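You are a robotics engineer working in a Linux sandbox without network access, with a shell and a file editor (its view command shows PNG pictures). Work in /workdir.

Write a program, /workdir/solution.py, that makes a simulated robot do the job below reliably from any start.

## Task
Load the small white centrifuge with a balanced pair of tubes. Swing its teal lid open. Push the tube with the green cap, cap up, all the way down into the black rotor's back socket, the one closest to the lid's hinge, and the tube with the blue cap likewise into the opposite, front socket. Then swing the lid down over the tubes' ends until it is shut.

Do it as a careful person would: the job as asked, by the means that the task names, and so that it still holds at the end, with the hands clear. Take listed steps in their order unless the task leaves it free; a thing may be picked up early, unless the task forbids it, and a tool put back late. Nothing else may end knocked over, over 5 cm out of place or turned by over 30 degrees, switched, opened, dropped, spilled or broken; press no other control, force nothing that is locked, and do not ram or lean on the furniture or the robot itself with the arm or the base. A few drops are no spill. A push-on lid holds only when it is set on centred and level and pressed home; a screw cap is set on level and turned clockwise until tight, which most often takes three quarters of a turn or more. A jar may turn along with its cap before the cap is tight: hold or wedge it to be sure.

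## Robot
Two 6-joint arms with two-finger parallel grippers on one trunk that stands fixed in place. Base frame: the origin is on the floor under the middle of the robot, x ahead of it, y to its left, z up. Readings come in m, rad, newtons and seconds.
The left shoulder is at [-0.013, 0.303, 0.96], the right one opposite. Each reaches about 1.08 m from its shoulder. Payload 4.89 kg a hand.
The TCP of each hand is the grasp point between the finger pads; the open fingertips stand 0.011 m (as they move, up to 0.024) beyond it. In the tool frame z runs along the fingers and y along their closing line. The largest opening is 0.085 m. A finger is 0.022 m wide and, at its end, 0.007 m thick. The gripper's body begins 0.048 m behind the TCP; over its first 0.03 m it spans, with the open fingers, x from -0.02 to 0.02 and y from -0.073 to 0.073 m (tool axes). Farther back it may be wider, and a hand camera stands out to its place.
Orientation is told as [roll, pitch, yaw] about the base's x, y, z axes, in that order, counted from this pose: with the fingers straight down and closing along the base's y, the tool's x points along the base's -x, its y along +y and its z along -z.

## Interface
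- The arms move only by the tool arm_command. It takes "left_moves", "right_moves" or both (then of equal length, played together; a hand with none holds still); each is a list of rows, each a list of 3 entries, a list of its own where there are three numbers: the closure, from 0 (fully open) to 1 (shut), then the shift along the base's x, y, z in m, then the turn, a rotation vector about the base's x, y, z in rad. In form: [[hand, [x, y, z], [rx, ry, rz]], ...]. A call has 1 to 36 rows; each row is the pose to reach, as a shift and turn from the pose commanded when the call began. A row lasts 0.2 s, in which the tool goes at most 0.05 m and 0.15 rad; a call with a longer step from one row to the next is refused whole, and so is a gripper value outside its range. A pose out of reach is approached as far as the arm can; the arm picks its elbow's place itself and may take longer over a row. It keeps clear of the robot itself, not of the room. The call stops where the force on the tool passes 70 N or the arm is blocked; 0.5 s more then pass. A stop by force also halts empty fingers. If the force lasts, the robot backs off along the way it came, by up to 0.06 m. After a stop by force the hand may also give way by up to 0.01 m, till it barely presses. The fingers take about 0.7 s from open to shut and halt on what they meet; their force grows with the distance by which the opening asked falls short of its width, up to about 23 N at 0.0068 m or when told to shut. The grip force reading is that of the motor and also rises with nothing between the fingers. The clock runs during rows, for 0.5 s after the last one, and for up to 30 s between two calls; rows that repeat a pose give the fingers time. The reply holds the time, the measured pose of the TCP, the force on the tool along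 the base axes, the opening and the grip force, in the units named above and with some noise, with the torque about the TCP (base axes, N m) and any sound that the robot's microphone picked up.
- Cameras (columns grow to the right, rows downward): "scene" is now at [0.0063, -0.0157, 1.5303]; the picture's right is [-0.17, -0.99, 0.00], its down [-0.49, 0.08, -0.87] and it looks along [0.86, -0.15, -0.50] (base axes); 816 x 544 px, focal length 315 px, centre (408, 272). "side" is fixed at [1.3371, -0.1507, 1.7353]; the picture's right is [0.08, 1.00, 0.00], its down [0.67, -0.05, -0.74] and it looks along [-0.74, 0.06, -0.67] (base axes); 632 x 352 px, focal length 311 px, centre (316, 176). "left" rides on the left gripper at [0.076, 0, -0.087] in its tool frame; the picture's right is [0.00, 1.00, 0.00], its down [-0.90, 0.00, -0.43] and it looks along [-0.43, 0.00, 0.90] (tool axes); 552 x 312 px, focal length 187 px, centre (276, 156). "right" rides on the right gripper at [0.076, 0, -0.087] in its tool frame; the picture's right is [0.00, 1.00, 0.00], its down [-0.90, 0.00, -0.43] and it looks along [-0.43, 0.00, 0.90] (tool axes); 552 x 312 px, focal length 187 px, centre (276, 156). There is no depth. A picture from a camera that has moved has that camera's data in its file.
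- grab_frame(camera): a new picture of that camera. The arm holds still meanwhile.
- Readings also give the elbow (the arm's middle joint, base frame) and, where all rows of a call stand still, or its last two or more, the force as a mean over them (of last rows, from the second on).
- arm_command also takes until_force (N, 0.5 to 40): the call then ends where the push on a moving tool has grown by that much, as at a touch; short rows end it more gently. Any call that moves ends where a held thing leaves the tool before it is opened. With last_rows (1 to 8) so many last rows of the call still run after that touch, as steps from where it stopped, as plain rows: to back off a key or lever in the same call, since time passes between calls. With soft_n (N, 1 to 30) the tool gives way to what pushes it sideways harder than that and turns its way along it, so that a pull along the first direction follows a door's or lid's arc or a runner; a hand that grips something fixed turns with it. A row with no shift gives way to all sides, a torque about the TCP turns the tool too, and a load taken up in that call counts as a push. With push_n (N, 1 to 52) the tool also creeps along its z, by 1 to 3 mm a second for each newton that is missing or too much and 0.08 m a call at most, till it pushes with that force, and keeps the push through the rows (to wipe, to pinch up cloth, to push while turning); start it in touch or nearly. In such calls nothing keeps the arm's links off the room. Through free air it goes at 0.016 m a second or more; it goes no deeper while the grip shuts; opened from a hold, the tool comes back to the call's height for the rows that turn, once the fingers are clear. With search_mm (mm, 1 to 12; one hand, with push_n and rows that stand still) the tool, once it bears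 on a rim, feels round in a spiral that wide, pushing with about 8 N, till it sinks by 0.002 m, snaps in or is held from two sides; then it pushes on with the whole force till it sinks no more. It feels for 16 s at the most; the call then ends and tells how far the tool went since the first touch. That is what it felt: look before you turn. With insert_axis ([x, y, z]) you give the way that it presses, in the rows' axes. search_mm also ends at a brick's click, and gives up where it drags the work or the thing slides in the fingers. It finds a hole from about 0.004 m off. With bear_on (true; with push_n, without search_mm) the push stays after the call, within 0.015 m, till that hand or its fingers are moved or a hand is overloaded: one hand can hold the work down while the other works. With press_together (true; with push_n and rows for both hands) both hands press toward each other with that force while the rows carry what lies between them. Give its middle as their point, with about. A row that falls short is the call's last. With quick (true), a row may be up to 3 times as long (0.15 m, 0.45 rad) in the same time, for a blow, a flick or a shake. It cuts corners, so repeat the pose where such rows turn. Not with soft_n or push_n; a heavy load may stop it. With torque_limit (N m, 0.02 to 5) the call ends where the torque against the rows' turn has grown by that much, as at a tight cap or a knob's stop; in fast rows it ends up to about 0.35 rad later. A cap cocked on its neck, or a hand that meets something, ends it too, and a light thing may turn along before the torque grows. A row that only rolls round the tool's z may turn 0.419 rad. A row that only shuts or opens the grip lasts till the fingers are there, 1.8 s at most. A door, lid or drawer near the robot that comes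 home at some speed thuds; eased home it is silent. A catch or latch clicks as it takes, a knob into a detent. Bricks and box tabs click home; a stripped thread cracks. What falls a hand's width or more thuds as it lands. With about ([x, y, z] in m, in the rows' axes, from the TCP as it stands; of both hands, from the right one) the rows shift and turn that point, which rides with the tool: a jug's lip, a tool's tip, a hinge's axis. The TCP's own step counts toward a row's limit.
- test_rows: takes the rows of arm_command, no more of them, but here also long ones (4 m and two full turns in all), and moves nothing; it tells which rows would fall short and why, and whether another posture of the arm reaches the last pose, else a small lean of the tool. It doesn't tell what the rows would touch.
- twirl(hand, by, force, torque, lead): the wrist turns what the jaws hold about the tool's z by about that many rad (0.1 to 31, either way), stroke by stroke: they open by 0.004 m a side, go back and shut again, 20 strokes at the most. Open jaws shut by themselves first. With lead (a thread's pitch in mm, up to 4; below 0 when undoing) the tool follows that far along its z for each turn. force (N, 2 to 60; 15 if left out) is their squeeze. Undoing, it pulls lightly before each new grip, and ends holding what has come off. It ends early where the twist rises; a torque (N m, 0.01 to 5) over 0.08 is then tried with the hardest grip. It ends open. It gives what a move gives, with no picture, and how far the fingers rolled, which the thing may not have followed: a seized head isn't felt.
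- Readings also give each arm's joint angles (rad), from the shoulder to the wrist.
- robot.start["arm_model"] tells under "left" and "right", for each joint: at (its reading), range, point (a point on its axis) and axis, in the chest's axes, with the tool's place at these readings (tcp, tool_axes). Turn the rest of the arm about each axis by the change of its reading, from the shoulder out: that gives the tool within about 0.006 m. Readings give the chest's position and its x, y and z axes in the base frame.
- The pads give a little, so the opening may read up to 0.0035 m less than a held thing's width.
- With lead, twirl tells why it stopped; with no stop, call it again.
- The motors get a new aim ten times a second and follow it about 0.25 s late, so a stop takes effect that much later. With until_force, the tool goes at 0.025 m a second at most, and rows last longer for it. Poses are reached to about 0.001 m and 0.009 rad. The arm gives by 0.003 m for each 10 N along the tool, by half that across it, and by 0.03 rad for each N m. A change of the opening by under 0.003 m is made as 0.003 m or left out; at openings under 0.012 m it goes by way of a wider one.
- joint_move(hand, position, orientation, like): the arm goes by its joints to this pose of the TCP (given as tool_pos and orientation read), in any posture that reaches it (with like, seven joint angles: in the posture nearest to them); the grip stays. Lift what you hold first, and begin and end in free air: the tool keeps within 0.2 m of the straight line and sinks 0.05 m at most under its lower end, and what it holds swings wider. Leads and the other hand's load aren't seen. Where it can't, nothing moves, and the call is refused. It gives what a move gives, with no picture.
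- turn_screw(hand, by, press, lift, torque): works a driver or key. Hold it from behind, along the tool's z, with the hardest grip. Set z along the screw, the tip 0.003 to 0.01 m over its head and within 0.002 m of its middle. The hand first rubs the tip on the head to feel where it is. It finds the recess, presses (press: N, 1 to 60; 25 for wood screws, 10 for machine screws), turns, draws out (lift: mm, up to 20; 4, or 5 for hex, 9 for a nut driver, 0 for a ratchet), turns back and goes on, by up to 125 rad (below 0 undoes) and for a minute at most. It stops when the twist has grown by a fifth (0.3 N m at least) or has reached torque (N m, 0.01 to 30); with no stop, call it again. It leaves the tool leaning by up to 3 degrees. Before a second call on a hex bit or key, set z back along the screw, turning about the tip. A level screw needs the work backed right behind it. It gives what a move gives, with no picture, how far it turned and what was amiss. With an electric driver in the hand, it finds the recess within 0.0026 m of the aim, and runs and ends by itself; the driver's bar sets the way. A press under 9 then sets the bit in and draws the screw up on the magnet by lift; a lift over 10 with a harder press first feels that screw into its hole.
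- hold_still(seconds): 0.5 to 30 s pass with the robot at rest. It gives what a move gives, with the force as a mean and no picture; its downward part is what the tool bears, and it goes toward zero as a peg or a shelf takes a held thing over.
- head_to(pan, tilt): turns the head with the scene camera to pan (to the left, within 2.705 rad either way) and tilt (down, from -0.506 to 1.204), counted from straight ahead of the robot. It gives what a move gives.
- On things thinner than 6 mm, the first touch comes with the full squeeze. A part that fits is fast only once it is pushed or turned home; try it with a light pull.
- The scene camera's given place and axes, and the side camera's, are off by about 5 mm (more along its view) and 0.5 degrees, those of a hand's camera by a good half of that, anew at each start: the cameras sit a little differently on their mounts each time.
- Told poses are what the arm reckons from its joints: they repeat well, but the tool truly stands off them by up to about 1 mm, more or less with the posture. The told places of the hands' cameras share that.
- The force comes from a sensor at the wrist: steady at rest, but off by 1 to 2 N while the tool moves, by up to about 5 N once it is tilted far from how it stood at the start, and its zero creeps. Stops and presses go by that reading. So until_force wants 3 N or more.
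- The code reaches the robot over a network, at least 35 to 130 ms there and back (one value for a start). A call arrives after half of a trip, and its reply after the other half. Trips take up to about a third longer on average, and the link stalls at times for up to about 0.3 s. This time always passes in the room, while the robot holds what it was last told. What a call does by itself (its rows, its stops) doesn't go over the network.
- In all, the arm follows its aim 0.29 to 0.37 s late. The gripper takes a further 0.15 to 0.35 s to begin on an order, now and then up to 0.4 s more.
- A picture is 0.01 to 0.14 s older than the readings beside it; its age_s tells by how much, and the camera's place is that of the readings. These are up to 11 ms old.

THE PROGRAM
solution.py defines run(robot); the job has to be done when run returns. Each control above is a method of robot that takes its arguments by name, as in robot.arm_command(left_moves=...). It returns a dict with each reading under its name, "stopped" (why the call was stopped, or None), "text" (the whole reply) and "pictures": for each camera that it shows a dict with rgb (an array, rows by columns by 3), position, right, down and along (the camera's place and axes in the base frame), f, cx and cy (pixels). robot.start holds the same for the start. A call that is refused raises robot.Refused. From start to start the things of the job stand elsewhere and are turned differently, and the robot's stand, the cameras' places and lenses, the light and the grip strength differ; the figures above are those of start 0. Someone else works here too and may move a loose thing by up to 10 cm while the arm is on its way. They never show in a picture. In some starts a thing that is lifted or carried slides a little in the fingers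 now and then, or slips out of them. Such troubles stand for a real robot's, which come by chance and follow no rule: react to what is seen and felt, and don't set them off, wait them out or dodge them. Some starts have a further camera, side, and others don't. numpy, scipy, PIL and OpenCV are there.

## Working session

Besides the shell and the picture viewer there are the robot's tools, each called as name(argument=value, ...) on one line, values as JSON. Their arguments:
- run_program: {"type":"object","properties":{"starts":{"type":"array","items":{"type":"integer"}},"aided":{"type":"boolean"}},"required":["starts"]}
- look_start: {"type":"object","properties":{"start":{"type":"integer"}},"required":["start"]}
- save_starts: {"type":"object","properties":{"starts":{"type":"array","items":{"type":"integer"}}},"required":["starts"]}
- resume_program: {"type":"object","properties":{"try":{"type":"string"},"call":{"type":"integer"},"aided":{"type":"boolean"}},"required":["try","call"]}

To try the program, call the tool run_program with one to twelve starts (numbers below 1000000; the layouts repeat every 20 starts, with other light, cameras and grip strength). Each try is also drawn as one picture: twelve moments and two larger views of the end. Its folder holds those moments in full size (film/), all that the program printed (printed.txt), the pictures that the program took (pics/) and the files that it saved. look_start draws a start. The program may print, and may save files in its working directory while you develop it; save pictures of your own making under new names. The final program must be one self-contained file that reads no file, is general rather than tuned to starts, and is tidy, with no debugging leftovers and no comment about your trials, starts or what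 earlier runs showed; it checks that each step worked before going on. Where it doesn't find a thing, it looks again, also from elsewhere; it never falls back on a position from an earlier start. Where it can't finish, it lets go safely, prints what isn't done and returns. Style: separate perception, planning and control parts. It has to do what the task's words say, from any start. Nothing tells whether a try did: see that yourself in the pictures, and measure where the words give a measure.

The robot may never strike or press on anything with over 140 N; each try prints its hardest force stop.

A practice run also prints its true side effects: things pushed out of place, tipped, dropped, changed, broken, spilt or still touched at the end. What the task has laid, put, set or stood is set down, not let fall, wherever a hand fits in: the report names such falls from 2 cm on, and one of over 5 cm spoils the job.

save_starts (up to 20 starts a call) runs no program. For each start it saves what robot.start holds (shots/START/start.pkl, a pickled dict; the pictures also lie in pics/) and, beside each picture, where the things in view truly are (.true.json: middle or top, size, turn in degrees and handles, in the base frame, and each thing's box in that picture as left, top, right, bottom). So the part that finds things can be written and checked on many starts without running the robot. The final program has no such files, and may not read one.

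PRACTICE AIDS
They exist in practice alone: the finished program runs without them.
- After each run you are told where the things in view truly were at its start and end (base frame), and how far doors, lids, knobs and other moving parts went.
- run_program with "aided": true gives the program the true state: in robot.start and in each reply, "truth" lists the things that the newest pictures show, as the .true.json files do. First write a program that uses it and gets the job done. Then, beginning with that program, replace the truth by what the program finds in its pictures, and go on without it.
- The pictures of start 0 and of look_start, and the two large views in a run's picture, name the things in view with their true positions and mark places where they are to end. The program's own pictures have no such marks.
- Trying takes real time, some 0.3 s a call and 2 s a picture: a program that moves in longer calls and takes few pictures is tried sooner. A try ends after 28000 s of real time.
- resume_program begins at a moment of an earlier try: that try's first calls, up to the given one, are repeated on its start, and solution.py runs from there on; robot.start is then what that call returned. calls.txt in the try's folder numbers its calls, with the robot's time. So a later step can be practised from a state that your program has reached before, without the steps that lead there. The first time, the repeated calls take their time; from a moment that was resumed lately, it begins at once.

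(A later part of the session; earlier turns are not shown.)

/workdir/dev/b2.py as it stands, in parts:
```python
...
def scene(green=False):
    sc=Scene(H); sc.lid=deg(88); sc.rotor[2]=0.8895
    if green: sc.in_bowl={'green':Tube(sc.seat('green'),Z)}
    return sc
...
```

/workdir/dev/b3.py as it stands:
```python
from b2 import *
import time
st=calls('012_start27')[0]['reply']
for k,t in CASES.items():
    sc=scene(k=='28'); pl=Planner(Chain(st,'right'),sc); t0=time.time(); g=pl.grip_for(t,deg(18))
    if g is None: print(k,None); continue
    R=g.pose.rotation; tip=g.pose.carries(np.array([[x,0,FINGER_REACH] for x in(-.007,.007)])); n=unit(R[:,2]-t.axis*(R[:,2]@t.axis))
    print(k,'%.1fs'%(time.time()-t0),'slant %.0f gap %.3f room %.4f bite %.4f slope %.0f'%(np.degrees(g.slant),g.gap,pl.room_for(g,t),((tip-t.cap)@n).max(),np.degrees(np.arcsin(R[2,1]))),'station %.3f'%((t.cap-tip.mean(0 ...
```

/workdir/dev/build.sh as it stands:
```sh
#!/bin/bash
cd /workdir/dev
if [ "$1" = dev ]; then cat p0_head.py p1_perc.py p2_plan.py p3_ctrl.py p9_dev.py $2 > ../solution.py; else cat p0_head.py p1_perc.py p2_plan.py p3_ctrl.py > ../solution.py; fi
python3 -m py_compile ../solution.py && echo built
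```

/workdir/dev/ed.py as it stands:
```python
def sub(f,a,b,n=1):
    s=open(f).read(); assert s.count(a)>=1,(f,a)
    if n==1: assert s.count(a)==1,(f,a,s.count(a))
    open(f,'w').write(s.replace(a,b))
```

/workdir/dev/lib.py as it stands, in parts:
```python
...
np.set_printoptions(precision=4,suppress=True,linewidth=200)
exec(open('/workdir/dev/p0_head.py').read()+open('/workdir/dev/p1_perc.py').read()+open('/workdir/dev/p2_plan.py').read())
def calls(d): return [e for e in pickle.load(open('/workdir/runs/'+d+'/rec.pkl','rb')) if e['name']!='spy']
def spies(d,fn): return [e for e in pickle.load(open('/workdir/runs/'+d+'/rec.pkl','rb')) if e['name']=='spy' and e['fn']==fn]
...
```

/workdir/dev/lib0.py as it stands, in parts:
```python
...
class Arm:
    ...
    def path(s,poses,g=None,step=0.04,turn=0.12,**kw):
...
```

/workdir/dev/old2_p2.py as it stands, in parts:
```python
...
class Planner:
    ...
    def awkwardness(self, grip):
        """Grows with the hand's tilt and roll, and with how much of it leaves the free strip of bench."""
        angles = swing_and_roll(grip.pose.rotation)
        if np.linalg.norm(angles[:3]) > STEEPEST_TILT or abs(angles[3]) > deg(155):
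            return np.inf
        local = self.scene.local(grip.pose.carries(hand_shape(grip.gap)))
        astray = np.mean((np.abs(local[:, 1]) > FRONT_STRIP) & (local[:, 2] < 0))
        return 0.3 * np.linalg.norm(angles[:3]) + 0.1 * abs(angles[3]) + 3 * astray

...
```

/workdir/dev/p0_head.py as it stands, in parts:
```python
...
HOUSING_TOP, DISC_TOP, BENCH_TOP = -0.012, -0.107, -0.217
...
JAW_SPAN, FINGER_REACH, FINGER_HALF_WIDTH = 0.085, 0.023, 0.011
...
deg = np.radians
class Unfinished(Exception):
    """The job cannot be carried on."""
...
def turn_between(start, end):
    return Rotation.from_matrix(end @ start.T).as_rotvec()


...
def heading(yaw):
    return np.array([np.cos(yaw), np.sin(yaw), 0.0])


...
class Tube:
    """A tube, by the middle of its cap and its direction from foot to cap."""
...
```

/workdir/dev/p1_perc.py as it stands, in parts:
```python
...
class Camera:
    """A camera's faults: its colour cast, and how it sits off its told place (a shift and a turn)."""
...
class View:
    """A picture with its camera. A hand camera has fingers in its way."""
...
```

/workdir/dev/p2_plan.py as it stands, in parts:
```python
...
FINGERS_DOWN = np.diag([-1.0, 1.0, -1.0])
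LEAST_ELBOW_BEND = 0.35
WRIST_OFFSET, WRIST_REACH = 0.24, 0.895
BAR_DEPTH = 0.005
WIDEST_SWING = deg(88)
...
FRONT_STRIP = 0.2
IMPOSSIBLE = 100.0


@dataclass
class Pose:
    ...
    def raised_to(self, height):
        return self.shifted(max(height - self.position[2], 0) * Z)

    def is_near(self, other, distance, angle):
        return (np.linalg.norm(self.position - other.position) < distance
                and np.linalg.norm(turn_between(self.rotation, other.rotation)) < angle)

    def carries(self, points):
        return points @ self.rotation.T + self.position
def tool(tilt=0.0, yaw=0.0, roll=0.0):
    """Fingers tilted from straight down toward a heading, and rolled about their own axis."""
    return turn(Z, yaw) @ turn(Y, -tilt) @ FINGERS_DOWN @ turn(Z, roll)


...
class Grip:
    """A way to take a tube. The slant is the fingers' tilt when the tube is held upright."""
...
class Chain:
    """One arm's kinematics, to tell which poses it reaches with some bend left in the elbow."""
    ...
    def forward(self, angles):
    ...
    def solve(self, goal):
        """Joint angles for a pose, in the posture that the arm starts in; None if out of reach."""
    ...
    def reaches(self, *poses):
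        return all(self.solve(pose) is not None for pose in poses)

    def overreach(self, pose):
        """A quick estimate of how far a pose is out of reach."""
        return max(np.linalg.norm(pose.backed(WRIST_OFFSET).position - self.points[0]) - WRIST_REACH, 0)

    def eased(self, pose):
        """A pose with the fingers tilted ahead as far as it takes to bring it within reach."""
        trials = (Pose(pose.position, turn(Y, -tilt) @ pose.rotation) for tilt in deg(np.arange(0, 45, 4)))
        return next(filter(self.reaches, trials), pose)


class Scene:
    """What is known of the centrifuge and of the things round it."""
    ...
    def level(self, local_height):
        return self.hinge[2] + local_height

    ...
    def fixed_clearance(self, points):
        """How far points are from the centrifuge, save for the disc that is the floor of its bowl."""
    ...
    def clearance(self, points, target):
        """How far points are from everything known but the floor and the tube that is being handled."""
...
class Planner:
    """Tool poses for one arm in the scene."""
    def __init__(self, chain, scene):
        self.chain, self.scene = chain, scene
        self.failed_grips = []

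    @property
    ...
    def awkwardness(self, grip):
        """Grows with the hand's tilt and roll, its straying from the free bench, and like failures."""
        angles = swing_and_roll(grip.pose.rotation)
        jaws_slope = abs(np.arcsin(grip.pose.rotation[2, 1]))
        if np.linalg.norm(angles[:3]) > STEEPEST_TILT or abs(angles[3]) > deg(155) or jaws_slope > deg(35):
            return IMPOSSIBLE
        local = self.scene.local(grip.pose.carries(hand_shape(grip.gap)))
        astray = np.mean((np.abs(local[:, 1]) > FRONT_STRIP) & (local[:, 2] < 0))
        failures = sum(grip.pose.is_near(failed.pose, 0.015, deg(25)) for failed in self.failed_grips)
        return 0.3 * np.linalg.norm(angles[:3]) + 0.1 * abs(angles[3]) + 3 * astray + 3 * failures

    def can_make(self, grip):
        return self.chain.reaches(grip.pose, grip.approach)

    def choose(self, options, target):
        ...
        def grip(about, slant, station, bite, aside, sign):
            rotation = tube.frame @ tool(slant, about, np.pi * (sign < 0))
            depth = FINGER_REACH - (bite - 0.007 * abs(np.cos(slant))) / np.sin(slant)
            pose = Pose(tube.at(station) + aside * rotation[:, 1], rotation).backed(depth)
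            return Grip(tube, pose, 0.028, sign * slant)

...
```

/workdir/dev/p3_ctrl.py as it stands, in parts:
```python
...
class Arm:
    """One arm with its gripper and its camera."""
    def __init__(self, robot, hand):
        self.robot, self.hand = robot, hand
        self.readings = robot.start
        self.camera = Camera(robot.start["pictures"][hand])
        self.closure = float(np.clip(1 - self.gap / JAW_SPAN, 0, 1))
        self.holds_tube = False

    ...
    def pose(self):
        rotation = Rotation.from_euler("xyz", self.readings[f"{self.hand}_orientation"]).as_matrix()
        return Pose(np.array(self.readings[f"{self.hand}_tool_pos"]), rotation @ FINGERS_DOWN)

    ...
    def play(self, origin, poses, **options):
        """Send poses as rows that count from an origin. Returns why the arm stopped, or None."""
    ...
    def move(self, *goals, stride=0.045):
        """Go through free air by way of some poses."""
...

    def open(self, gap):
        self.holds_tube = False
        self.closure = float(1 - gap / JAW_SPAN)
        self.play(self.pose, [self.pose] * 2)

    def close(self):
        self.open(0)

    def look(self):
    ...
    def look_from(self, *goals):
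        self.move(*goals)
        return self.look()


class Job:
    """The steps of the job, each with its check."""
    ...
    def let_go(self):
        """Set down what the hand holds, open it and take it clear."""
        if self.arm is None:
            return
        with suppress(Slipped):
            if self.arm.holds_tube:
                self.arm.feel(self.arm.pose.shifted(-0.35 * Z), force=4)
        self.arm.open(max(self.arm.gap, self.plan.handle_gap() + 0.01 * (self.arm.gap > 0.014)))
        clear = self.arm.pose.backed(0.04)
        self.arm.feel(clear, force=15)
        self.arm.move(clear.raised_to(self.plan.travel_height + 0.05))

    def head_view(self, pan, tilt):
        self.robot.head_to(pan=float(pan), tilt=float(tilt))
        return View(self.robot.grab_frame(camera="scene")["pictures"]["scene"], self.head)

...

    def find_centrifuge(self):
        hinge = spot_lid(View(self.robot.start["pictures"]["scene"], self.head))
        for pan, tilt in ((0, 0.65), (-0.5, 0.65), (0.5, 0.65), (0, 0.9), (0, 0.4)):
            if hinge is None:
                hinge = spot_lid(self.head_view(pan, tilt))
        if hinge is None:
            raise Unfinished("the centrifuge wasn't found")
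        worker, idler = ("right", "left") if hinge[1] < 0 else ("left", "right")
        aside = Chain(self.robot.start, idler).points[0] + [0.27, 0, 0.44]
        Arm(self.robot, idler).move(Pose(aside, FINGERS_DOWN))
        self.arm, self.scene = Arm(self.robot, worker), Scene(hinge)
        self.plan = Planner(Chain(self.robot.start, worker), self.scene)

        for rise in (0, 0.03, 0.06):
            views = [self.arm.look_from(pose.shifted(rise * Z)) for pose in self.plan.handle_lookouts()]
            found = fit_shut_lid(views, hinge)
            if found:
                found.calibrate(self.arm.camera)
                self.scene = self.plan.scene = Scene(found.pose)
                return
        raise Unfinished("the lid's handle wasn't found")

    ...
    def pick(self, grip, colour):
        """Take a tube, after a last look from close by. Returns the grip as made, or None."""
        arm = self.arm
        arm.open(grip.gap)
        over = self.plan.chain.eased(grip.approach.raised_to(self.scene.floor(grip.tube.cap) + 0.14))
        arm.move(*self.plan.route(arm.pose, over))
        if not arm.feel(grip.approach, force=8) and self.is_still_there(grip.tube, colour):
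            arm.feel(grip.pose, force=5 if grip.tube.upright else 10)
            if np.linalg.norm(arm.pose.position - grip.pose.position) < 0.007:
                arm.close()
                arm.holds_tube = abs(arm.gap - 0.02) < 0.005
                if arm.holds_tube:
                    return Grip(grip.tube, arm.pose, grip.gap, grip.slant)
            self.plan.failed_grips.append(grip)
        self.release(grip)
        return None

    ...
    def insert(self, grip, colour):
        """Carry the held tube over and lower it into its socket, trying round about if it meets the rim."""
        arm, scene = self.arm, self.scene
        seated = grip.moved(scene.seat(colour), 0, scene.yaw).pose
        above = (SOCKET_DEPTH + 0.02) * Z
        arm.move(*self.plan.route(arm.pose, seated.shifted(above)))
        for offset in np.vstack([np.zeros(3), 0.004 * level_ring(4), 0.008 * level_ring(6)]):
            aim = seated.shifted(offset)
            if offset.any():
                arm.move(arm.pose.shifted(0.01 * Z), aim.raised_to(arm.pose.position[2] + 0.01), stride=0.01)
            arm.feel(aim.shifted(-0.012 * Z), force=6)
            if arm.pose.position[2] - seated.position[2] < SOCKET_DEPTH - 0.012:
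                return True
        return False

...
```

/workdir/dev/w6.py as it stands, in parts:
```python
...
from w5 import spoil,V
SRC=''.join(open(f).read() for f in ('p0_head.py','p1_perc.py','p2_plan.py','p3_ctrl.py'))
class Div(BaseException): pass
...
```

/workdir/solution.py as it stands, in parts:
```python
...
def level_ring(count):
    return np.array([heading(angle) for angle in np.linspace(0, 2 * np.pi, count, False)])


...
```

```bash
cd /workdir/dev && cat > /tmp/e.py <<'E'
from ed import sub
f='p2_plan.py'
sub(f,'''        self.failed_grips = []
''','')
sub(f,'''        """Grows with the hand's tilt and roll, its straying from the free bench, and like failures."""
''','''        """Grows with the hand's tilt and roll, and with how much of it leaves the free strip of bench."""
''')
sub(f,'''        failures = sum(grip.pose.is_near(failed.pose, 0.015, deg(25)) for failed in self.failed_grips)
        return 0.3 * np.linalg.norm(angles[:3]) + 0.1 * abs(angles[3]) + 3 * astray + 3 * failures
''','''        return 0.3 * np.linalg.norm(angles[:3]) + 0.1 * abs(angles[3]) + 3 * astray
''')
sub(f,'''    def is_near(self, other, distance, angle):
        return (np.linalg.norm(self.position - other.position) < distance
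                and np.linalg.norm(turn_between(self.rotation, other.rotation)) < angle)

''','')
sub('p3_ctrl.py','''            self.plan.failed_grips.append(grip)
''','')
E
PYTHONPATH=. python3 /tmp/e.py; cat > b7.py <<'E'
from lib import *
import glob,os
def links(c,ang):
    j=c.forward(np.array(ang)[c.joints])[1][2:5]
    return np.linspace(j[:-1],j[1:],12).reshape(-1,3)
for d in ['023_start32']+[os.path.basename(x) for x in sorted(glob.glob('../runs/01[0189]_*')+glob.glob('../runs/02[01]_*')+glob.glob('../runs/008*'))]:
    rec=calls(d); sp=spies(d,'fit_shut_lid')
    if not sp or sp[-1]['out'] is None: continue
    sc=Scene(sp[-1]['out']['pose']); sc.lid=deg(88); hand='right' if sc.hinge[1]<0 else 'left'
    c=Chain(rec[0]['reply'],hand); out=[]
    for n,e in enumerate(rec):
        if e['name']=='arm_command' and hand+'_moves' in e['kw']:
            L=links(c,e['reply'][hand+'_joint angles']); lid=any('_lid' in s or 'let_go' in s or 'find_c' in s for s in e['stack'])
            sc.lid=deg(88); a=sc.fixed_clearance(L).min(); b=L[:,2].min()-sc.level(BENCH_TOP)
            out.append((min(a,b),n,a,b,e['stack'][-3:],L[np.argmin(L[:,2])]))
    out.sort(key=lambda o:o[0]); o=out[0]; print(d,o[1],'%.3f %.3f'%o[2:4],o[4],o[5])
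print(calls('023_start32')[63]['reply']['stopped'])
E
python3 b7.py
```

```text
023_start32 64 0.055 0.260 ['release', 'open', 'play'] [ 0.7359 -0.2975  1.0012]
008_start15 62 0.215 0.371 ['_drop_load', 'move', 'play'] [ 0.4483 -0.3368  1.1109]
008_start16 29 0.226 0.453 ['leave_handle', 'jaws', 'play'] [ 0.4121 -0.3781  1.194 ]
008_start18 29 0.226 0.422 ['leave_handle', 'jaws', 'play'] [ 0.4231 -0.3272  1.1606]
008_start19 63 0.213 0.420 ['look_from', 'move', 'play'] [ 0.4303 -0.3604  1.1594]
008_start21 28 0.227 0.425 ['swing_to', 'swing_by', 'play'] [ 0.4219 -0.3284  1.1633]
008_start22 29 0.226 0.455 ['leave_handle', 'jaws', 'play'] [ 0.4133 -0.3784  1.1922]
008_start23 29 0.217 0.424 ['leave_handle', 'jaws', 'play'] [ 0.4274 -0.3531  1.1628]
008_start24 28 0.227 0.458 ['swing_to', 'swing_by', 'play'] [ 0.4107 -0.3784  1.1964]
010_start0 59 0.143 0.348 ['push_home', 'feel', 'play'] [ 0.785  -0.1645  1.0871]
010_start14 61 0.184 0.389 ['release', 'open', 'play'] [ 0.7964 -0.2912  1.1298]
010_start3 61 0.167 0.372 ['release', 'open', 'play'] [ 0.7868 -0.2452  1.1136]
010_start4 59 0.184 0.389 ['insert', 'feel', 'play'] [ 0.7749 -0.1662  1.1319]
010_start5 61 0.182 0.387 ['release', 'open', 'play'] [ 0.7745 -0.1678  1.1285]
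010_start6 61 0.183 0.388 ['release', 'open', 'play'] [ 0.794  -0.2915  1.1286]
010_start8 140 0.421 0.147 ['set_down', 'feel', 'play'] [ 0.1385 -0.2252  0.8881]
010_start9 60 0.195 0.400 ['push_home', 'feel', 'play'] [ 0.7944 -0.3373  1.1405]
011_start10 61 0.168 0.373 ['release', 'open', 'play'] [ 0.7567 -0.1233  1.1136]
011_start11 61 0.167 0.372 ['release', 'open', 'play'] [ 0.7576 -0.1228  1.1132]
011_start12 62 0.167 0.372 ['release', 'open', 'play'] [ 0.7588 -0.123   1.1132]
011_start13 59 0.183 0.388 ['insert', 'feel', 'play'] [ 0.7969 -0.2913  1.1297]
011_start15 60 0.169 0.374 ['push_home', 'feel', 'play'] [ 0.7865 -0.2438  1.1157]
011_start16 60 0.184 0.389 ['push_home', 'feel', 'play'] [ 0.7743 -0.1663  1.1315]
011_start17 61 0.170 0.375 ['release', 'open', 'play'] [0.7968 0.2909 1.1149]
011_start18 60 0.152 0.357 ['push_home', 'feel', 'play'] [ 0.7422 -0.0762  1.0987]
011_start19 60 0.169 0.374 ['push_home', 'feel', 'play'] [ 0.7579 -0.1253  1.1152]
011_start20 59 0.142 0.347 ['push_home', 'feel', 'play'] [ 0.8041 -0.287   1.0885]
011_start25 60 0.185 0.390 ['push_home', 'feel', 'play'] [ 0.7947 -0.29    1.1301]
011_start7 61 0.183 0.388 ['release', 'open', 'play'] [ 0.7954 -0.293   1.1286]
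018_start30 27 0.170 0.375 ['push_home', 'feel', 'play'] [ 0.7589 -0.1196  1.1169]
019_start27 11 0.147 0.352 ['pick', 'feel', 'play'] [ 0.8057 -0.3027  1.0921]
020_start28 96 0.421 0.149 ['set_down', 'feel', 'play'] [ 0.1366 -0.225   0.8884]
021_start29 24 0.130 0.335 ['pick', 'feel', 'play'] [ 0.78   -0.3233  1.0746]
stopped in row 10 (right hand): the arm was blocked (forearm on something outside); the commanded pose is now the measured one
```

```bash
cd /workdir/dev && cat > /tmp/e.py <<'E'
from ed import sub
f='p2_plan.py'
sub(f,"WRIST_OFFSET, WRIST_REACH = 0.24, 0.895\n","WRIST_OFFSET, WRIST_REACH, FOREARM_ROOM = 0.24, 0.895, 0.08\n")
sub(f,'''    def overreach(self, pose):
''','''    def forearm(self, pose):
        """Points from the elbow to the wrist, for a pose that is in reach."""
        joints = self.forward(self.solve(pose))[1][2:5]
        return np.linspace(joints[:-1], joints[1:], 12).reshape(-1, 3)

    def parking(self):
        """A pose in front of the shoulder, out of the other arm's way and the head's view."""
        return Pose(self.points[0] + [0.27, 0, 0.44], FINGERS_DOWN)

    def overlook(self):
        """A pose high in front of the trunk, from which the hand's camera sees the whole bench."""
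        return Pose(self.points[0] * [1, 0.3, 1] + [0.38, 0, 0.4], tool(deg(8)))

    def overreach(self, pose):
''')
sub(f,'''        return self.chain.reaches(grip.pose, grip.approach)
''','''        """Whether the arm gets to a grip, with its forearm clear of the things and of the bench."""
        if not self.chain.reaches(grip.pose, grip.approach):
            return False
        forearm = self.chain.forearm(grip.pose)
        height = forearm[:, 2].min() - self.scene.level(BENCH_TOP)
        return min(self.scene.clearance(forearm, grip.tube).min(), height) > FOREARM_ROOM
''')
f='p3_ctrl.py'
sub(f,'''        self.camera = Camera(robot.start["pictures"][hand])
''','''        self.chain = Chain(robot.start, hand)
        self.camera = Camera(robot.start["pictures"][hand])
''')
sub(f,'''    def open(self, gap):
        self.holds_tube = False
        self.closure = float(1 - gap / JAW_SPAN)
        self.play(self.pose, [self.pose] * 2)

    def close(self):
        self.open(0)
''','''    def drive_jaws(self, closure):
        self.closure = float(np.clip(closure, 0, 1))
        self.play(self.pose, [self.pose] * 2)

    def open(self, gap):
        self.holds_tube = False
        self.drive_jaws(1 - gap / JAW_SPAN)

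    def close(self):
        self.drive_jaws(1)
''')
s=open(f).read()
a=s.index("    def find_centrifuge(self):"); b=s.index("        for rise in (0, 0.03, 0.06):\n            views = [self.arm.look_from(pose.shifted")
s=s[:a]+'''    def overviews(self, arms):
        """Wide views, each taken when it is asked for: by the head, then by the hands."""
        yield View(self.robot.start["pictures"]["scene"], self.head)
        for arm in arms:
            arm.move(arm.chain.parking())
        for pan, tilt in ((0, 0.65), (-0.5, 0.65), (0.5, 0.65)):
            yield self.head_view(pan, tilt)
        for arm in arms:
            view = arm.look_from(arm.chain.overlook())
            arm.move(arm.chain.parking())
            yield view

    def find_centrifuge(self):
        """Spot the centrifuge, choose the arm on its side, and measure the lid from close by."""
        right, left = arms = Arm(self.robot, "right"), Arm(self.robot, "left")
        hinge = next((pose for pose in map(spot_lid, self.overviews(arms)) if pose is not None), None)
        if hinge is None:
            raise Unfinished("the centrifuge wasn't found")
        worker, idler = (right, left) if hinge[1] < 0 else (left, right)
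        idler.move(idler.chain.parking())
        self.arm, self.scene = worker, Scene(hinge)
        self.plan = Planner(worker.chain, self.scene)
'''+s[b:]
s=s.replace("self.plan.chain.eased(grip","arm.chain.eased(grip")
s=s.replace("self.arm.move(clear.raised_to(self.plan.travel_height + 0.05))","self.arm.move(self.arm.chain.eased(clear.raised_to(self.plan.travel_height + 0.05)))")
open(f,'w').write(s)
E
PYTHONPATH=. python3 /tmp/e.py; python3 b3.py
cat > x_fault.py <<'E'

_sl = spot_lid
def spot_lid(view):
    r = _sl(view); print("spot", view.jaw_gap is not None, r if r is None else np.round(r, 3))
    return r if view.jaw_gap is not None else None
_ins = Job.insert
_K = [0]
def _insert(self, grip, colour):
    rng = np.random.default_rng(int(self.robot.start["pictures"]["scene"]["f"] * 1000) + _K[0]); _K[0] += 1
    off = heading(rng.uniform(0, 6.28)) * rng.uniform(0.005, 0.010) * (_K[0] < 3)
    print("offset", off.round(4))
    r = _ins(self, Grip(Tube(grip.tube.cap + off, grip.tube.axis), grip.pose, grip.gap, grip.slant), colour)
    print("inserted", r)
    return r
Job.insert = _insert
E
./build.sh dev x_fault.py
```

```text
15 4.4s slant 80 gap 0.028 room -0.0012 bite -0.0006 slope -27 station 0.055 [-15. -24.   0. -77.] True
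16 4.0s slant -103 gap 0.028 room 0.0023 bite 0.0049 slope -12 station 0.008 [-16.   8.   0. -19.] True
19 4.2s slant 81 gap 0.028 room -0.0007 bite -0.0007 slope -29 station 0.035 [-23. -19.   0. -49.] True
23 None
24 4.2s slant -84 gap 0.028 room 0.0016 bite 0.0028 slope -23 station 0.039 [-18.  15.   0.  52.] True
27 4.5s slant 92 gap 0.028 room 0.0031 bite 0.0047 slope -15 station 0.045 [-11. -11.   0. -38.] True
28 4.1s slant 92 gap 0.028 room 0.0005 bite 0.0050 slope 6 station 0.049 [ 6. -2.  0.  1.] True
29 4.1s slant -99 gap 0.028 room -0.0026 bite 0.0028 slope -27 station 0.041 [-26. -11.   0. -10.] True
30 4.5s slant 90 gap 0.028 room -0.0003 bite -0.0005 slope -28 station 0.041 [-17. -23.   0. -55.] True
32 4.2s slant 112 gap 0.028 room -0.0004 bite 0.0040 slope -2 station 0.005 [ -4. -22.   0.   5.] True
built
```

run_program(starts=[31,115,17,12], aided=true)

```text
start 31: the program ran to its end; ended at 306 s after 170 calls; force stops 0; side effects: none; picture: runs/024_start31/film.png
truly, at the start (base frame, m): centrifuge lid middle [0.885, -0.1, 0.957], turned to -0.0 degrees (shut 0.0, open 95.0); suspension tube middle [0.378, -0.14, 0.787], turned -180.0 degrees; suspension tube middle [0.378, -0.02, 0.787], turned -180.0 degrees
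truly, at the end (base frame, m): centrifuge lid middle [0.885, -0.1, 0.957], turned to 0.0 degrees (shut 0.0, open 95.0); suspension tube middle [0.94, -0.1, 0.892], turned 87.0 degrees; suspension tube middle [0.816, -0.1, 0.892], turned 101.0 degrees; centrifuge timer dial middle [0.677, -0.17, 0.826], turned to 0.0 degrees (shut 0.0, open 120.0); centrifuge start key middle [0.664, -0.04, 0.802], slid to -0.0 (shut 0.0, open 0.003); suspension tube middle [0.378, -0.1, 0.787], turned 162.0 degrees; suspension tube middle [0.378, -0.06, 0.787], turned -170.0 degrees; spin rack middle [0.378, -0.08, 0.76], turned -90.0 degrees; mortar middle [0.7, -0.38, 0.785], turned 180.0 degrees; pestle middle [0.45, -0.36, 0.759], turned -70.0 degrees
truly, parts that move: centrifuge lid turns from 0 (shut) to 95 (open) degrees: -0 at the start, -0 to 87.8 on the way, 0 at the end; centrifuge timer dial turns from 0 (shut) to 120 (open) degrees: 0 at the start, 0 to 0 on the way, 0 at the end; centrifuge start key slides from 0 (shut) to 3 (open) mm: -0 at the start, -0 to -0 on the way, -0 at the end; planetary mill timer dial turns from 0 (shut) to 120 (open) degrees: 0 at the start, 0 to 0 on the way, 0 at the end; centrifuge rotor turns from 0 (shut) to 360 (open) degrees: 0 at the start, -2.1 to 0.2 on the way, -2.1 at the end; milling pedestal second drawer slides from 0 (shut) to 330 (open) mm: 0 at the start, 0 to 0 on the way, 0 at the end
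spot False [ 1.041 -0.094  0.956  0.008  0.   ]
spot False [ 1.04  -0.093  0.959  0.008  0.   ]
spot False [ 1.043 -0.095  0.954  0.006  0.   ]
spot False [ 1.043 -0.093  0.96   0.009  0.   ]
spot True [ 1.042 -0.099  0.962  0.007 -0.   ]
offset [-0.0047  0.0044  0.    ]
inserted True
offset [-0.0076 -0.0016  0.    ]
inserted True

start 115: the program ran to its end; ended at 369 s after 199 calls; force stops 0; side effects: none; picture: runs/024_start115/film.png
truly, at the start (base frame, m): centrifuge lid middle [0.885, -0.1, 0.957], turned to -0.0 degrees (shut 0.0, open 95.0); suspension tube middle [0.47, -0.109, 0.787], turned 180.0 degrees; suspension tube middle [0.47, 0.011, 0.787], turned 180.0 degrees
truly, at the end (base frame, m): centrifuge lid middle [0.885, -0.1, 0.957], turned to -0.0 degrees (shut 0.0, open 95.0); suspension tube middle [0.944, -0.105, 0.892], turned 96.0 degrees; suspension tube middle [0.819, -0.098, 0.892], turned 103.0 degrees; centrifuge timer dial middle [0.677, -0.17, 0.826], turned to -0.0 degrees (shut 0.0, open 120.0); centrifuge start key middle [0.664, -0.04, 0.802], slid to -0.0 (shut 0.0, open 0.003); suspension tube middle [0.47, -0.069, 0.787], turned 162.0 degrees; suspension tube middle [0.47, -0.029, 0.787], turned -170.0 degrees; spin rack middle [0.47, -0.049, 0.76], turned -90.0 degrees; mortar middle [0.7, -0.38, 0.785], turned 180.0 degrees; pestle middle [0.45, -0.36, 0.759], turned -70.0 degrees
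truly, parts that move: centrifuge lid turns from 0 (shut) to 95 (open) degrees: -0 at the start, -0 to 88.3 on the way, -0 at the end; centrifuge timer dial turns from 0 (shut) to 120 (open) degrees: -0 at the start, -0 to -0 on the way, -0 at the end; centrifuge start key slides from 0 (shut) to 3 (open) mm: -0 at the start, -0 to -0 on the way, -0 at the end; planetary mill timer dial turns from 0 (shut) to 120 (open) degrees: -0 at the start, -0 to -0 on the way, -0 at the end; centrifuge rotor turns from 0 (shut) to 360 (open) degrees: 0 at the start, -2.4 to 0.6 on the way, -2.4 at the end; milling pedestal second drawer slides from 0 (shut) to 330 (open) mm: 0 at the start, 0 to 0 on the way, 0 at the end; centrifuge power switch turns from -7 (shut) to 7 (open) degrees: -7 at the start, -7 to -7 on the way, -7 at the end
spot False [ 1.044 -0.105  0.955  0.003  0.   ]
spot False [ 1.048 -0.106  0.951  0.011  0.   ]
spot False [ 1.042 -0.108  0.954 -0.003  0.   ]
spot False [ 1.051 -0.106  0.952  0.003  0.   ]
spot True [ 1.048 -0.1    0.961  0.002 -0.   ]
offset [-0.0051 -0.0038  0.    ]
inserted True
offset [0.0061 0.0023 0.    ]
inserted False
offset [ 0. -0.  0.]
inserted True

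start 17: the program ran to its end; ended at 291 s after 157 calls; force stops 0; side effects: none; picture: runs/024_start17/film.png
truly, at the start (base frame, m): centrifuge lid middle [0.885, 0.15, 0.957], turned to -0.0 degrees (shut 0.0, open 95.0); suspension tube middle [0.47, 0.03, 0.787], turned 180.0 degrees; suspension tube middle [0.47, 0.15, 0.787], turned 180.0 degrees
truly, at the end (base frame, m): centrifuge lid middle [0.885, 0.15, 0.957], turned to 0.0 degrees (shut 0.0, open 95.0); suspension tube middle [0.941, 0.152, 0.892], turned -79.0 degrees; suspension tube middle [0.815, 0.152, 0.892], turned 101.0 degrees; centrifuge timer dial middle [0.677, 0.08, 0.826], turned to -0.0 degrees (shut 0.0, open 120.0); centrifuge start key middle [0.664, 0.21, 0.802], slid to -0.0 (shut 0.0, open 0.003); suspension tube middle [0.47, 0.11, 0.787], turned -170.0 degrees; suspension tube middle [0.47, 0.07, 0.787], turned 162.0 degrees; spin rack middle [0.47, 0.09, 0.76], turned -90.0 degrees; planetary mill timer dial middle [0.617, 0.54, 0.833], turned to -0.0 degrees (shut 0.0, open 120.0)
truly, parts that move: centrifuge lid turns from 0 (shut) to 95 (open) degrees: -0 at the start, -0 to 87.7 on the way, 0 at the end; centrifuge timer dial turns from 0 (shut) to 120 (open) degrees: -0 at the start, -0 to -0 on the way, -0 at the end; centrifuge start key slides from 0 (shut) to 3 (open) mm: -0 at the start, -0 to -0 on the way, -0 at the end; planetary mill timer dial turns from 0 (shut) to 120 (open) degrees: -0 at the start, -0 to -0 on the way, -0 at the end; centrifuge rotor turns from 0 (shut) to 360 (open) degrees: 0 at the start, -0.4 to 0 on the way, -0.4 at the end; milling pedestal second drawer slides from 0 (shut) to 330 (open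) mm: 0 at the start, 0 to 0 on the way, 0 at the end
spot False [1.045 0.159 0.954 0.    0.   ]
spot False [1.047 0.159 0.953 0.002 0.   ]
spot False [ 1.047  0.158  0.953  0.004 -0.   ]
spot False [ 1.044  0.158  0.955 -0.003  0.   ]
spot True None
spot True [1.045 0.148 0.953 0.002 0.   ]
offset [-0.0014 -0.0061  0.    ]
inserted True
offset [0.0053 0.001  0.    ]
inserted True

start 12: the program ran to its end; ended at 505 s after 258 calls; force stops 0; side effects: none; picture: runs/024_start12/film.png
truly, at the start (base frame, m): centrifuge lid middle [0.885, -0.1, 0.957], turned to -0.0 degrees (shut 0.0, open 95.0); suspension tube middle [0.615, -0.14, 0.787], turned 180.0 degrees; suspension tube middle [0.615, -0.02, 0.787], turned 180.0 degrees
truly, at the end (base frame, m): centrifuge lid middle [0.885, -0.1, 0.957], turned to -0.0 degrees (shut 0.0, open 95.0); suspension tube middle [0.94, -0.103, 0.892], turned 132.0 degrees; suspension tube middle [0.818, -0.101, 0.892], turned -161.0 degrees; centrifuge timer dial middle [0.677, -0.17, 0.826], turned to 0.0 degrees (shut 0.0, open 120.0); suspension tube middle [0.615, -0.1, 0.787], turned 162.0 degrees; centrifuge start key middle [0.664, -0.04, 0.802], slid to -0.0 (shut 0.0, open 0.003); suspension tube middle [0.615, -0.06, 0.787], turned -170.0 degrees; spin rack middle [0.615, -0.08, 0.76], turned -90.0 degrees; mortar middle [0.7, -0.38, 0.785], turned 180.0 degrees; centrifuge power switch middle [0.8, 0.068, 0.795], turned to -7.0 degrees (shut -7.0, open 7.0); pestle middle [0.45, -0.36, 0.759], turned -70.0 degrees
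truly, parts that move: centrifuge lid turns from 0 (shut) to 95 (open) degrees: -0 at the start, -0 to 88.4 on the way, -0 at the end; centrifuge timer dial turns from 0 (shut) to 120 (open) degrees: 0 at the start, 0 to 0 on the way, 0 at the end; centrifuge start key slides from 0 (shut) to 3 (open) mm: -0 at the start, -0 to -0 on the way, -0 at the end; centrifuge power switch turns from -7 (shut) to 7 (open) degrees: -7 at the start, -7 to -7 on the way, -7 at the end; planetary mill timer dial turns from 0 (shut) to 120 (open) degrees: 0 at the start, 0 to 0 on the way, 0 at the end; powder bench breaker lever turns from -28 (shut) to 28 (open) degrees: 28 at the start, 28 to 28 on the way, 28 at the end; centrifuge rotor turns from 0 (shut) to 360 (open) degrees: 0 at the start, -0.5 to 0.5 on the way, 0.5 at the end; milling pedestal second drawer slides from 0 (shut) to 330 (open) mm: 0 at the start, 0 to 0 on the way, 0 at the end
spot False [ 1.041 -0.093  0.956  0.009  0.   ]
spot False [ 1.046e+00 -9.600e-02  9.520e-01  1.000e-03  0.000e+00]
spot False [ 1.041 -0.095  0.958 -0.002  0.   ]
spot False [ 1.043e+00 -9.400e-02  9.540e-01  1.000e-03  0.000e+00]
spot True [ 1.039e+00 -9.600e-02  9.610e-01 -1.000e-03 -0.000e+00]
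offset [0.0018 0.0069 0.    ]
inserted True
offset [-0.0077  0.0054  0.    ]
inserted False
offset [0. 0. 0.]
inserted True
```

```bash
cd /workdir/dev && python3 ev.py 024_start115 024_start12 | cut -c1-250;  python3 rs.py ../runs/024_start115 0 200 | grep -E "insert|push_home|set_down" | cut -c1-150 | sed -n 8,50p
```

```text
024_start115 19 open_lid lid:89.4 
   45 inspect_rotor 52 search_bench g[ 0.469 -0.11   0.822](1.9) grip:22 63 pick 69 insert 75 push_home 
   78 inspect_rotor g[ 0.944 -0.102  0.928](1.6) 85 search_bench b[0.47  0.01  0.822](1.9) grip:15 96 pick 102 insert 124 set_down 
   128 inspect_rotor g[ 0.944 -0.104  0.927](1.6) 135 search_bench b[ 0.529 -0.222  0.817](1.7) grip:15 146 pick 152 insert 154 push_home 
   157 inspect_rotor g[ 0.944 -0.105  0.928](1.6) b[ 0.819 -0.099  0.926](1.6) 
   164 shut_lid lid:89.6 lid:-0.2
/024_start12 19 open_lid lid:88.2 
   45 inspect_rotor 52 search_bench g[ 0.616 -0.141  0.824](1.8) g[ 0.616 -0.141  0.824](1.8) grip:45 63 pick 69 set_down 
   73 inspect_rotor 80 search_bench g[ 0.451 -0.143  0.818](1.7) grip:22 91 pick 97 insert 103 push_home 
   106 inspect_rotor g[ 0.94  -0.105  0.928](1.5) 113 search_bench b[ 0.616 -0.021  0.824](1.9) grip:45 126 pick 132 set_down 
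   136 inspect_rotor g[ 0.941 -0.105  0.928](1.6) 143 search_bench b[ 0.45  -0.153  0.819](1.8) grip:15 154 pick 160 insert 182 set_down 
   186 inspect_rotor g[ 0.941 -0.104  0.928](1.6) g[ 0.959 -0.085  0.858][-0.04  1.    0.  ](0.6) 193 search_bench b[ 0.425 -0.038  0.818](1.7) grip:15 204 pick 210 insert 212 push_home 
   215 inspect_rotor g[ 0.941 -0.104  0.928](1.5) b[ 0.819 -0.102  0.927](1.6) 
   222 shut_lid lid:88.7 lid:-0.6
102 193 load_tubes/advance/_insert/insert/move r 32 [ 0.8156 -0.0964  0.9863] F [ 0.4  0.2 -0.3] w 0.0221  
103 195 load_tubes/advance/_insert/insert/feel r 16 [ 0.8161 -0.0962  0.9679] F [0.3 0.5 0.5] w 0.0221 stopped in row 7 (right hand): the force on the
104 196 load_tubes/advance/_insert/insert/move r 4 [ 0.8183 -0.0959  0.9781] F [-0.1 -0.2 -0.7] w 0.0221  
105 198 load_tubes/advance/_insert/insert/feel r 14 [ 0.8184 -0.0956  0.9679] F [-0.3  0.4  0.9] w 0.0221 stopped in row 4 (right hand): the force on 
106 199 load_tubes/advance/_insert/insert/move r 4 [ 0.8163 -0.0926  0.9783] F [ 0.8 -0.2 -0.7] w 0.0221  
107 200 load_tubes/advance/_insert/insert/feel r 14 [ 0.8162 -0.0924  0.9679] F [ 0.3 -0.1  0.8] w 0.0221 stopped in row 5 (right hand): the force on 
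108 202 load_tubes/advance/_insert/insert/move r 4 [ 0.8109 -0.0965  0.9776] F [ 0.4  0.2 -0.9] w 0.0221  
109 203 load_tubes/advance/_insert/insert/feel r 14 [ 0.8118 -0.0962  0.9678] F [0.2 0.8 0. ] w 0.0221 stopped in row 5 (right hand): the force on the
110 205 load_tubes/advance/_insert/insert/move r 4 [ 0.8148 -0.1002  0.9774] F [ 0.5  0.6 -0.6] w 0.0221  
111 206 load_tubes/advance/_insert/insert/feel r 14 [ 0.8152 -0.1001  0.9672] F [ 1.   0.2 -0.3] w 0.0221 stopped in row 5 (right hand): the force on 
112 208 load_tubes/advance/_insert/insert/move r 4 [ 0.8239 -0.0966  0.9775] F [ 0.   0.3 -0.9] w 0.0221  
113 209 load_tubes/advance/_insert/insert/feel r 14 [ 0.8236 -0.0965  0.9677] F [0.  0.8 1.1] w 0.0221 stopped in row 5 (right hand): the force on the
114 211 load_tubes/advance/_insert/insert/move r 4 [ 0.8196 -0.089   0.9778] F [ 0.2  0.2 -0.8] w 0.0221  
115 212 load_tubes/advance/_insert/insert/feel r 14 [ 0.8193 -0.089   0.9679] F [0.1 0.2 0.8] w 0.0221 stopped in row 5 (right hand): the force on the
116 214 load_tubes/advance/_insert/insert/move r 4 [ 0.812  -0.0893  0.9778] F [ 0.4  0.1 -0.7] w 0.0221  
117 215 load_tubes/advance/_insert/insert/feel r 14 [ 0.8119 -0.0893  0.9677] F [-0.1  0.3  0.9] w 0.0221 stopped in row 5 (right hand): the force on 
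118 216 load_tubes/advance/_insert/insert/move r 4 [ 0.8073 -0.0964  0.9775] F [ 0.6  0.7 -0.9] w 0.0221  
119 218 load_tubes/advance/_insert/insert/feel r 14 [ 0.8069 -0.0963  0.9677] F [0.4 0.5 0.4] w 0.0221 stopped in row 5 (right hand): the force on the
120 219 load_tubes/advance/_insert/insert/move r 4 [ 0.8119 -0.1032  0.9774] F [ 0.   0.5 -0.3] w 0.0221  
121 221 load_tubes/advance/_insert/insert/feel r 14 [ 0.8121 -0.1032  0.9676] F [0.2 0.1 0.1] w 0.0221 stopped in row 5 (right hand): the force on the
122 222 load_tubes/advance/_insert/insert/move r 4 [ 0.8194 -0.1029  0.9771] F [ 0.2  0.3 -0.1] w 0.0221  
123 224 load_tubes/advance/_insert/insert/feel r 14 [ 0.8194 -0.1028  0.9675] F [0.3 0.5 1.1] w 0.0221 stopped in row 5 (right hand): the force on the
124 228 load_tubes/advance/set_down/move r 17 [ 0.5302 -0.2231  0.8584] F [ 0.4  0.5 -0.6] w 0.0221  
125 230 load_tubes/advance/set_down/feel r 12 [ 0.5302 -0.2223  0.8178] F [ 0.6  0.8 -0.4] w 0.0221 stopped in row 10 (right hand): the force on the t
152 292 load_tubes/advance/_insert/insert/move r 17 [ 0.8176 -0.0986  0.986 ] F [ 0.4  0.2 -0.3] w 0.0216  
153 295 load_tubes/advance/_insert/insert/feel r 16 [ 0.8178 -0.0985  0.9267] F [0.4 0.5 0.3] w 0.0216 stopped in row 15 (right hand): the force on th
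154 297 load_tubes/advance/push_home/feel r 10 [ 0.8179 -0.098   0.9264] F [-0.1  0.1  1.2] w 0.0216 stopped in row 4 (right hand): the force on the t
```

```bash
cd /workdir/dev && python3 rs.py ../runs/024_start115 94 104 | cut -c1-200; python3 - <<'E'
from lib import *
r=calls('024_start115')
for n in (95,99,125+5,):
    for t in r[n]['reply'].get('truth',[]):
        if 'tube' in t['name'] or 'socket' in t['name']: print(n,t['name'],t.get('centre',t.get('top')),t.get('tilt'),t.get('yaw'))
for s in spies('024_start115','fit_rotor'): print(s['out']['pose'])
for n in (100,101,102,103): print(n,r[n]['reply']['right_tool_pos'],r[n]['reply']['right_orientation'],r[n]['reply']['right_ft_torque'])
E
python3 rs.py ../runs/024_start12 150 184 | cut -c1-150
```

```text
94 175 load_tubes/search_bench/look_round/look_from/move r 14 [0.4754 0.013  0.891 ] F [0.2 0.3 0.1] w 0.0851  
95   look right load_tubes/search_bench/look_round/look_from
      spy fit_tube ['blue'] cap [0.4697 0.0102 0.8224] axis [0. 0. 1.] 1.924 dt 0.2
      spy fit_rack [] [ 0.4705 -0.0492  0.7389  1.5749 -0.    ] dt 0.1
      spy grip_for [] at [0.4697 0.0102 0.8224] z [ 0.    0.26 -0.97] x [-0.   -0.97 -0.26] gap 0.042 slant 15 dt 0.1
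96 177 load_tubes/advance/pick/open/drive_jaws r 2 [0.4755 0.013  0.891 ] F [ 0.1  0.1 -0.5] w 0.0417  
97 180 load_tubes/advance/pick/move r 13 [0.4691 0.0064 0.8803] F [ 0.4  0.4 -0.8] w 0.0417  
98 181 load_tubes/advance/pick/feel r 3 [0.4697 0.0062 0.8723] F [ 0.9  0.4 -0.3] w 0.0417  
99   look right load_tubes/advance/pick/is_still_there
      spy refit_tube ['blue'] cap [0.4695 0.01   0.8224] axis [0. 0. 1.] 1.0 dt 0.0
100 184 load_tubes/advance/pick/feel r 12 [0.4703 0.0102 0.8223] F [ 0.6  0.2 -0.1] w 0.0417  
101 186 load_tubes/advance/pick/close/drive_jaws r 2 [0.4703 0.0102 0.8224] F [0.5 0.3 0.1] w 0.0224  
102 193 load_tubes/advance/_insert/insert/move r 32 [ 0.8156 -0.0964  0.9863] F [ 0.4  0.2 -0.3] w 0.0221  
103 195 load_tubes/advance/_insert/insert/feel r 16 [ 0.8161 -0.0962  0.9679] F [0.3 0.5 0.5] w 0.0221 stopped in row 7 (right hand): the force on the tool changed 
104 196 load_tubes/advance/_insert/insert/move r 4 [ 0.8183 -0.0959  0.9781] F [-0.1 -0.2 -0.7] w 0.0221  
95 suspension tube [0.945, -0.102, 0.892] 0 99.0
95 suspension tube [0.47, 0.011, 0.787] 0 180.0
95 suspension tube [0.47, -0.029, 0.787] 0 -170.0
95 suspension tube [0.47, -0.069, 0.787] 0 162.0
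99 suspension tube [0.945, -0.102, 0.892] 0 99.0
99 suspension tube [0.47, 0.011, 0.787] 0 180.0
99 suspension tube [0.47, -0.029, 0.787] 0 -170.0
99 suspension tube [0.47, -0.069, 0.787] 0 162.0
130 suspension tube [0.945, -0.104, 0.892] 0 97.0
130 centrifuge back socket [0.942, -0.102, 0.85] None -92.0
130 suspension tube [0.529, -0.222, 0.782] 0 102.0
130 centrifuge front socket [0.818, -0.099, 0.85] None -92.0
[ 0.8797 -0.1009  0.8888  0.0039 -0.    ]
[ 0.8797 -0.1009  0.8885  0.0128 -0.    ]
[ 0.8798 -0.101   0.8884 -0.0261 -0.    ]
[ 0.8797 -0.101   0.8883 -0.0386 -0.    ]
100 [0.4703, 0.0102, 0.8223] [0.004, -0.262, 1.571] [-0.07, 0.07, 0.03]
101 [0.4703, 0.0102, 0.8224] [0.005, -0.262, 1.571] [-0.06, 0.1, 0.03]
102 [0.8156, -0.0964, 0.9863] [-0.007, -0.258, 0.0] [-0.04, 0.05, 0.01]
103 [0.8161, -0.0962, 0.9679] [-0.002, -0.267, -0.002] [-0.08, -0.02, -0.02]
150 306 load_tubes/search_bench/look_round/look_from/move r 14 [ 0.45   -0.1511  0.9017] F [ 0.   0.1 -0.6] w 0.0851  
151   look right load_tubes/search_bench/look_round/look_from
152 309 load_tubes/search_bench/look_round/look_from/move r 14 [ 0.45   -0.1515  0.9011] F [0.2 0.2 0. ] w 0.0851  
153   look right load_tubes/search_bench/look_round/look_from
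      spy fit_tube ['blue'] cap [ 0.45   -0.1533  0.8185] axis [0. 0. 1.] 1.806 dt 0.2
      spy fit_rack [] [ 0.6155 -0.0796  0.7413  1.5702 -0.    ] dt 0.1
      spy grip_for [] at [ 0.45   -0.1533  0.8185] z [ 0.26  0.   -0.97] x [-0.97  0.   -0.26] gap 0.042 slant 15 dt 0.1
154 311 load_tubes/advance/pick/open/drive_jaws r 2 [ 0.45   -0.1514  0.9011] F [ 0.2  0.2 -0.1] w 0.0420  
155 316 load_tubes/advance/pick/move r 22 [ 0.4462 -0.1536  0.8815] F [-0.3  0.5 -1.1] w 0.0420  
156 318 load_tubes/advance/pick/feel r 4 [ 0.4464 -0.1534  0.8678] F [ 0.3  0.5 -1. ] w 0.0420  
157   look right load_tubes/advance/pick/is_still_there
      spy refit_tube ['blue'] cap [ 0.4496 -0.1533  0.8185] axis [0. 0. 1.] 1.0 dt 0.0
158 321 load_tubes/advance/pick/feel r 11 [ 0.4492 -0.1529  0.8186] F [ 0.   0.5 -0.7] w 0.0420  
159 323 load_tubes/advance/pick/close/drive_jaws r 2 [ 0.4493 -0.1528  0.8187] F [-0.3  1.2  1.8] w 0.0221  
160 327 load_tubes/advance/_insert/insert/move r 19 [ 0.8259 -0.1062  0.9871] F [ 0.1  0.5 -0.7] w 0.0221  
161 329 load_tubes/advance/_insert/insert/feel r 16 [ 0.8259 -0.1061  0.9686] F [0.1 1.2 0.9] w 0.0221 stopped in row 6 (right hand): the force on the
162 331 load_tubes/advance/_insert/insert/move r 4 [ 0.8301 -0.1067  0.9781] F [ 0.6 -0.3 -1.5] w 0.0221  
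163 332 load_tubes/advance/_insert/insert/feel r 14 [ 0.8294 -0.1064  0.9687] F [ 0.   0.7 -0.5] w 0.0221 stopped in row 5 (right hand): the force on 
164 334 load_tubes/advance/_insert/insert/move r 4 [ 0.8269 -0.1019  0.9782] F [ 0.4 -0.3 -1.3] w 0.0221  
165 335 load_tubes/advance/_insert/insert/feel r 14 [ 0.8259 -0.1026  0.9685] F [0.6 0.3 0.1] w 0.0221 stopped in row 5 (right hand): the force on the
166 336 load_tubes/advance/_insert/insert/move r 4 [ 0.8223 -0.1056  0.9788] F [-0.1  0.1 -0.9] w 0.0221  
167 338 load_tubes/advance/_insert/insert/feel r 14 [ 0.8222 -0.1057  0.9686] F [-0.1  0.3  0.5] w 0.0221 stopped in row 5 (right hand): the force on 
168 339 load_tubes/advance/_insert/insert/move r 4 [ 0.8255 -0.1106  0.9782] F [-0.1  0.  -1.3] w 0.0221  
169 341 load_tubes/advance/_insert/insert/feel r 14 [ 0.8257 -0.1106  0.9684] F [ 0.7  0.7 -0.6] w 0.0221 stopped in row 5 (right hand): the force on 
170 342 load_tubes/advance/_insert/insert/move r 4 [ 0.8336 -0.1066  0.9782] F [ 0.2  0.  -1.2] w 0.0221  
171 344 load_tubes/advance/_insert/insert/feel r 14 [ 0.8337 -0.1064  0.9685] F [0.5 1.1 0.4] w 0.0221 stopped in row 5 (right hand): the force on the
172 345 load_tubes/advance/_insert/insert/move r 4 [ 0.8296 -0.0991  0.978 ] F [ 0.   1.2 -1. ] w 0.0221  
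173 347 load_tubes/advance/_insert/insert/feel r 14 [ 0.8298 -0.0991  0.9684] F [-0.2  0.3  0. ] w 0.0221 stopped in row 5 (right hand): the force on 
174 348 load_tubes/advance/_insert/insert/move r 4 [ 0.8223 -0.0995  0.9779] F [ 0.4  0.6 -1.7] w 0.0221  
175 350 load_tubes/advance/_insert/insert/feel r 14 [ 0.8222 -0.0996  0.9683] F [-0.3  0.3  0. ] w 0.0221 stopped in row 5 (right hand): the force on 
176 351 load_tubes/advance/_insert/insert/move r 4 [ 0.8174 -0.106   0.9788] F [-0.3  0.8 -1.5] w 0.0221  
177 353 load_tubes/advance/_insert/insert/feel r 14 [ 0.8176 -0.106   0.968 ] F [ 0.3  0.7 -0.4] w 0.0221 stopped in row 4 (right hand): the force on 
178 354 load_tubes/advance/_insert/insert/move r 4 [ 0.8214 -0.1133  0.9782] F [-0.1  0.4 -0.3] w 0.0221  
179 356 load_tubes/advance/_insert/insert/feel r 14 [ 0.8214 -0.113   0.9682] F [-0.3  0.1 -0.5] w 0.0221 stopped in row 5 (right hand): the force on 
180 357 load_tubes/advance/_insert/insert/move r 4 [ 0.83   -0.1135  0.9782] F [ 0.  -0.3 -1.4] w 0.0221  
181 358 load_tubes/advance/_insert/insert/feel r 14 [ 0.8304 -0.113   0.9683] F [-0.3  0.8 -0.1] w 0.0221 stopped in row 4 (right hand): the force on 
      spy put_down [] at [ 0.4246 -0.0371  0.8195] z [ 0.26  0.   -0.97] x [-0.97  0.   -0.26] gap 0.042 slant 15 dt 0.0
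182 363 load_tubes/advance/set_down/move r 20 [ 0.4241 -0.0366  0.8591] F [ 0.4  0.3 -1.4] w 0.0221  
183 366 load_tubes/advance/set_down/feel r 12 [ 0.425  -0.0375  0.8183] F [ 0.   0.7 -0.3] w 0.0221 stopped in row 10 (right hand): the force on the t
184 367 load_tubes/advance/release/open/drive_jaws r 2 [ 0.425  -0.0375  0.8183] F [ 0.1  0.3 -1.2] w 0.0417  
```

```bash
cd /workdir/dev && cat > /tmp/e.py <<'E'
from ed import sub
sub('p2_plan.py',"IMPOSSIBLE = 100.0\n","IMPOSSIBLE = 100.0\nRIM_SEARCH = 0.004 * np.array(sorted(product(range(-2, 3), range(-2, 3), [0]), key=np.linalg.norm))\n")
sub('p3_ctrl.py',"for offset in np.vstack([np.zeros(3), 0.004 * level_ring(4), 0.008 * level_ring(6)]):","for offset in RIM_SEARCH:")
E
PYTHONPATH=. python3 /tmp/e.py; ./build.sh; cd ..; awk 'length>110{print FILENAME":"FNR": "$0}' dev/p[0-3]_*.py; python3 -m pyflakes solution.py 2>&1 | head; python3 - <<'E'
import ast,re
s=open('/workdir/solution.py').read(); t=ast.parse(s)
names=set()
for n in ast.walk(t):
    if isinstance(n,(ast.FunctionDef,ast.ClassDef)): names.add(n.name)
    if isinstance(n,ast.Name) and isinstance(n.ctx,ast.Store): names.add(n.id)
    if isinstance(n,ast.Attribute) and isinstance(n.ctx,ast.Store): names.add(n.attr)
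    if isinstance(n,ast.arg): names.add(n.arg)
print([n for n in names if len(re.findall(r'\b'+n+r'\b',s))<2], len(s.splitlines()))
E
```

```text
built
dev/p2_plan.py:407:                 options += [(Grip(tube, pose, gap, socket_tilt), cost) for gap, cost in ((0.042, 0), (0.032, 0.3))]
dev/p2_plan.py:443:             places = [grip.moved(spot + CAP_TO_FOOT * Z, 0, yaw) for yaw in np.linspace(0, 2 * np.pi, 24, False)]
dev/p3_ctrl.py:213:         seen = lid_angle([self.arm.look_from(pose) for pose in self.plan.lid_lookouts()], scene.hinge, scene.lid)
dev/p3_ctrl.py:237:         self.arm.move(self.plan.gate(self.arm.pose.rotation), self.plan.gate(self.plan.lid_lookouts()[0].rotation))
python3.13: No module named pyflakes
['run'] 1429
```

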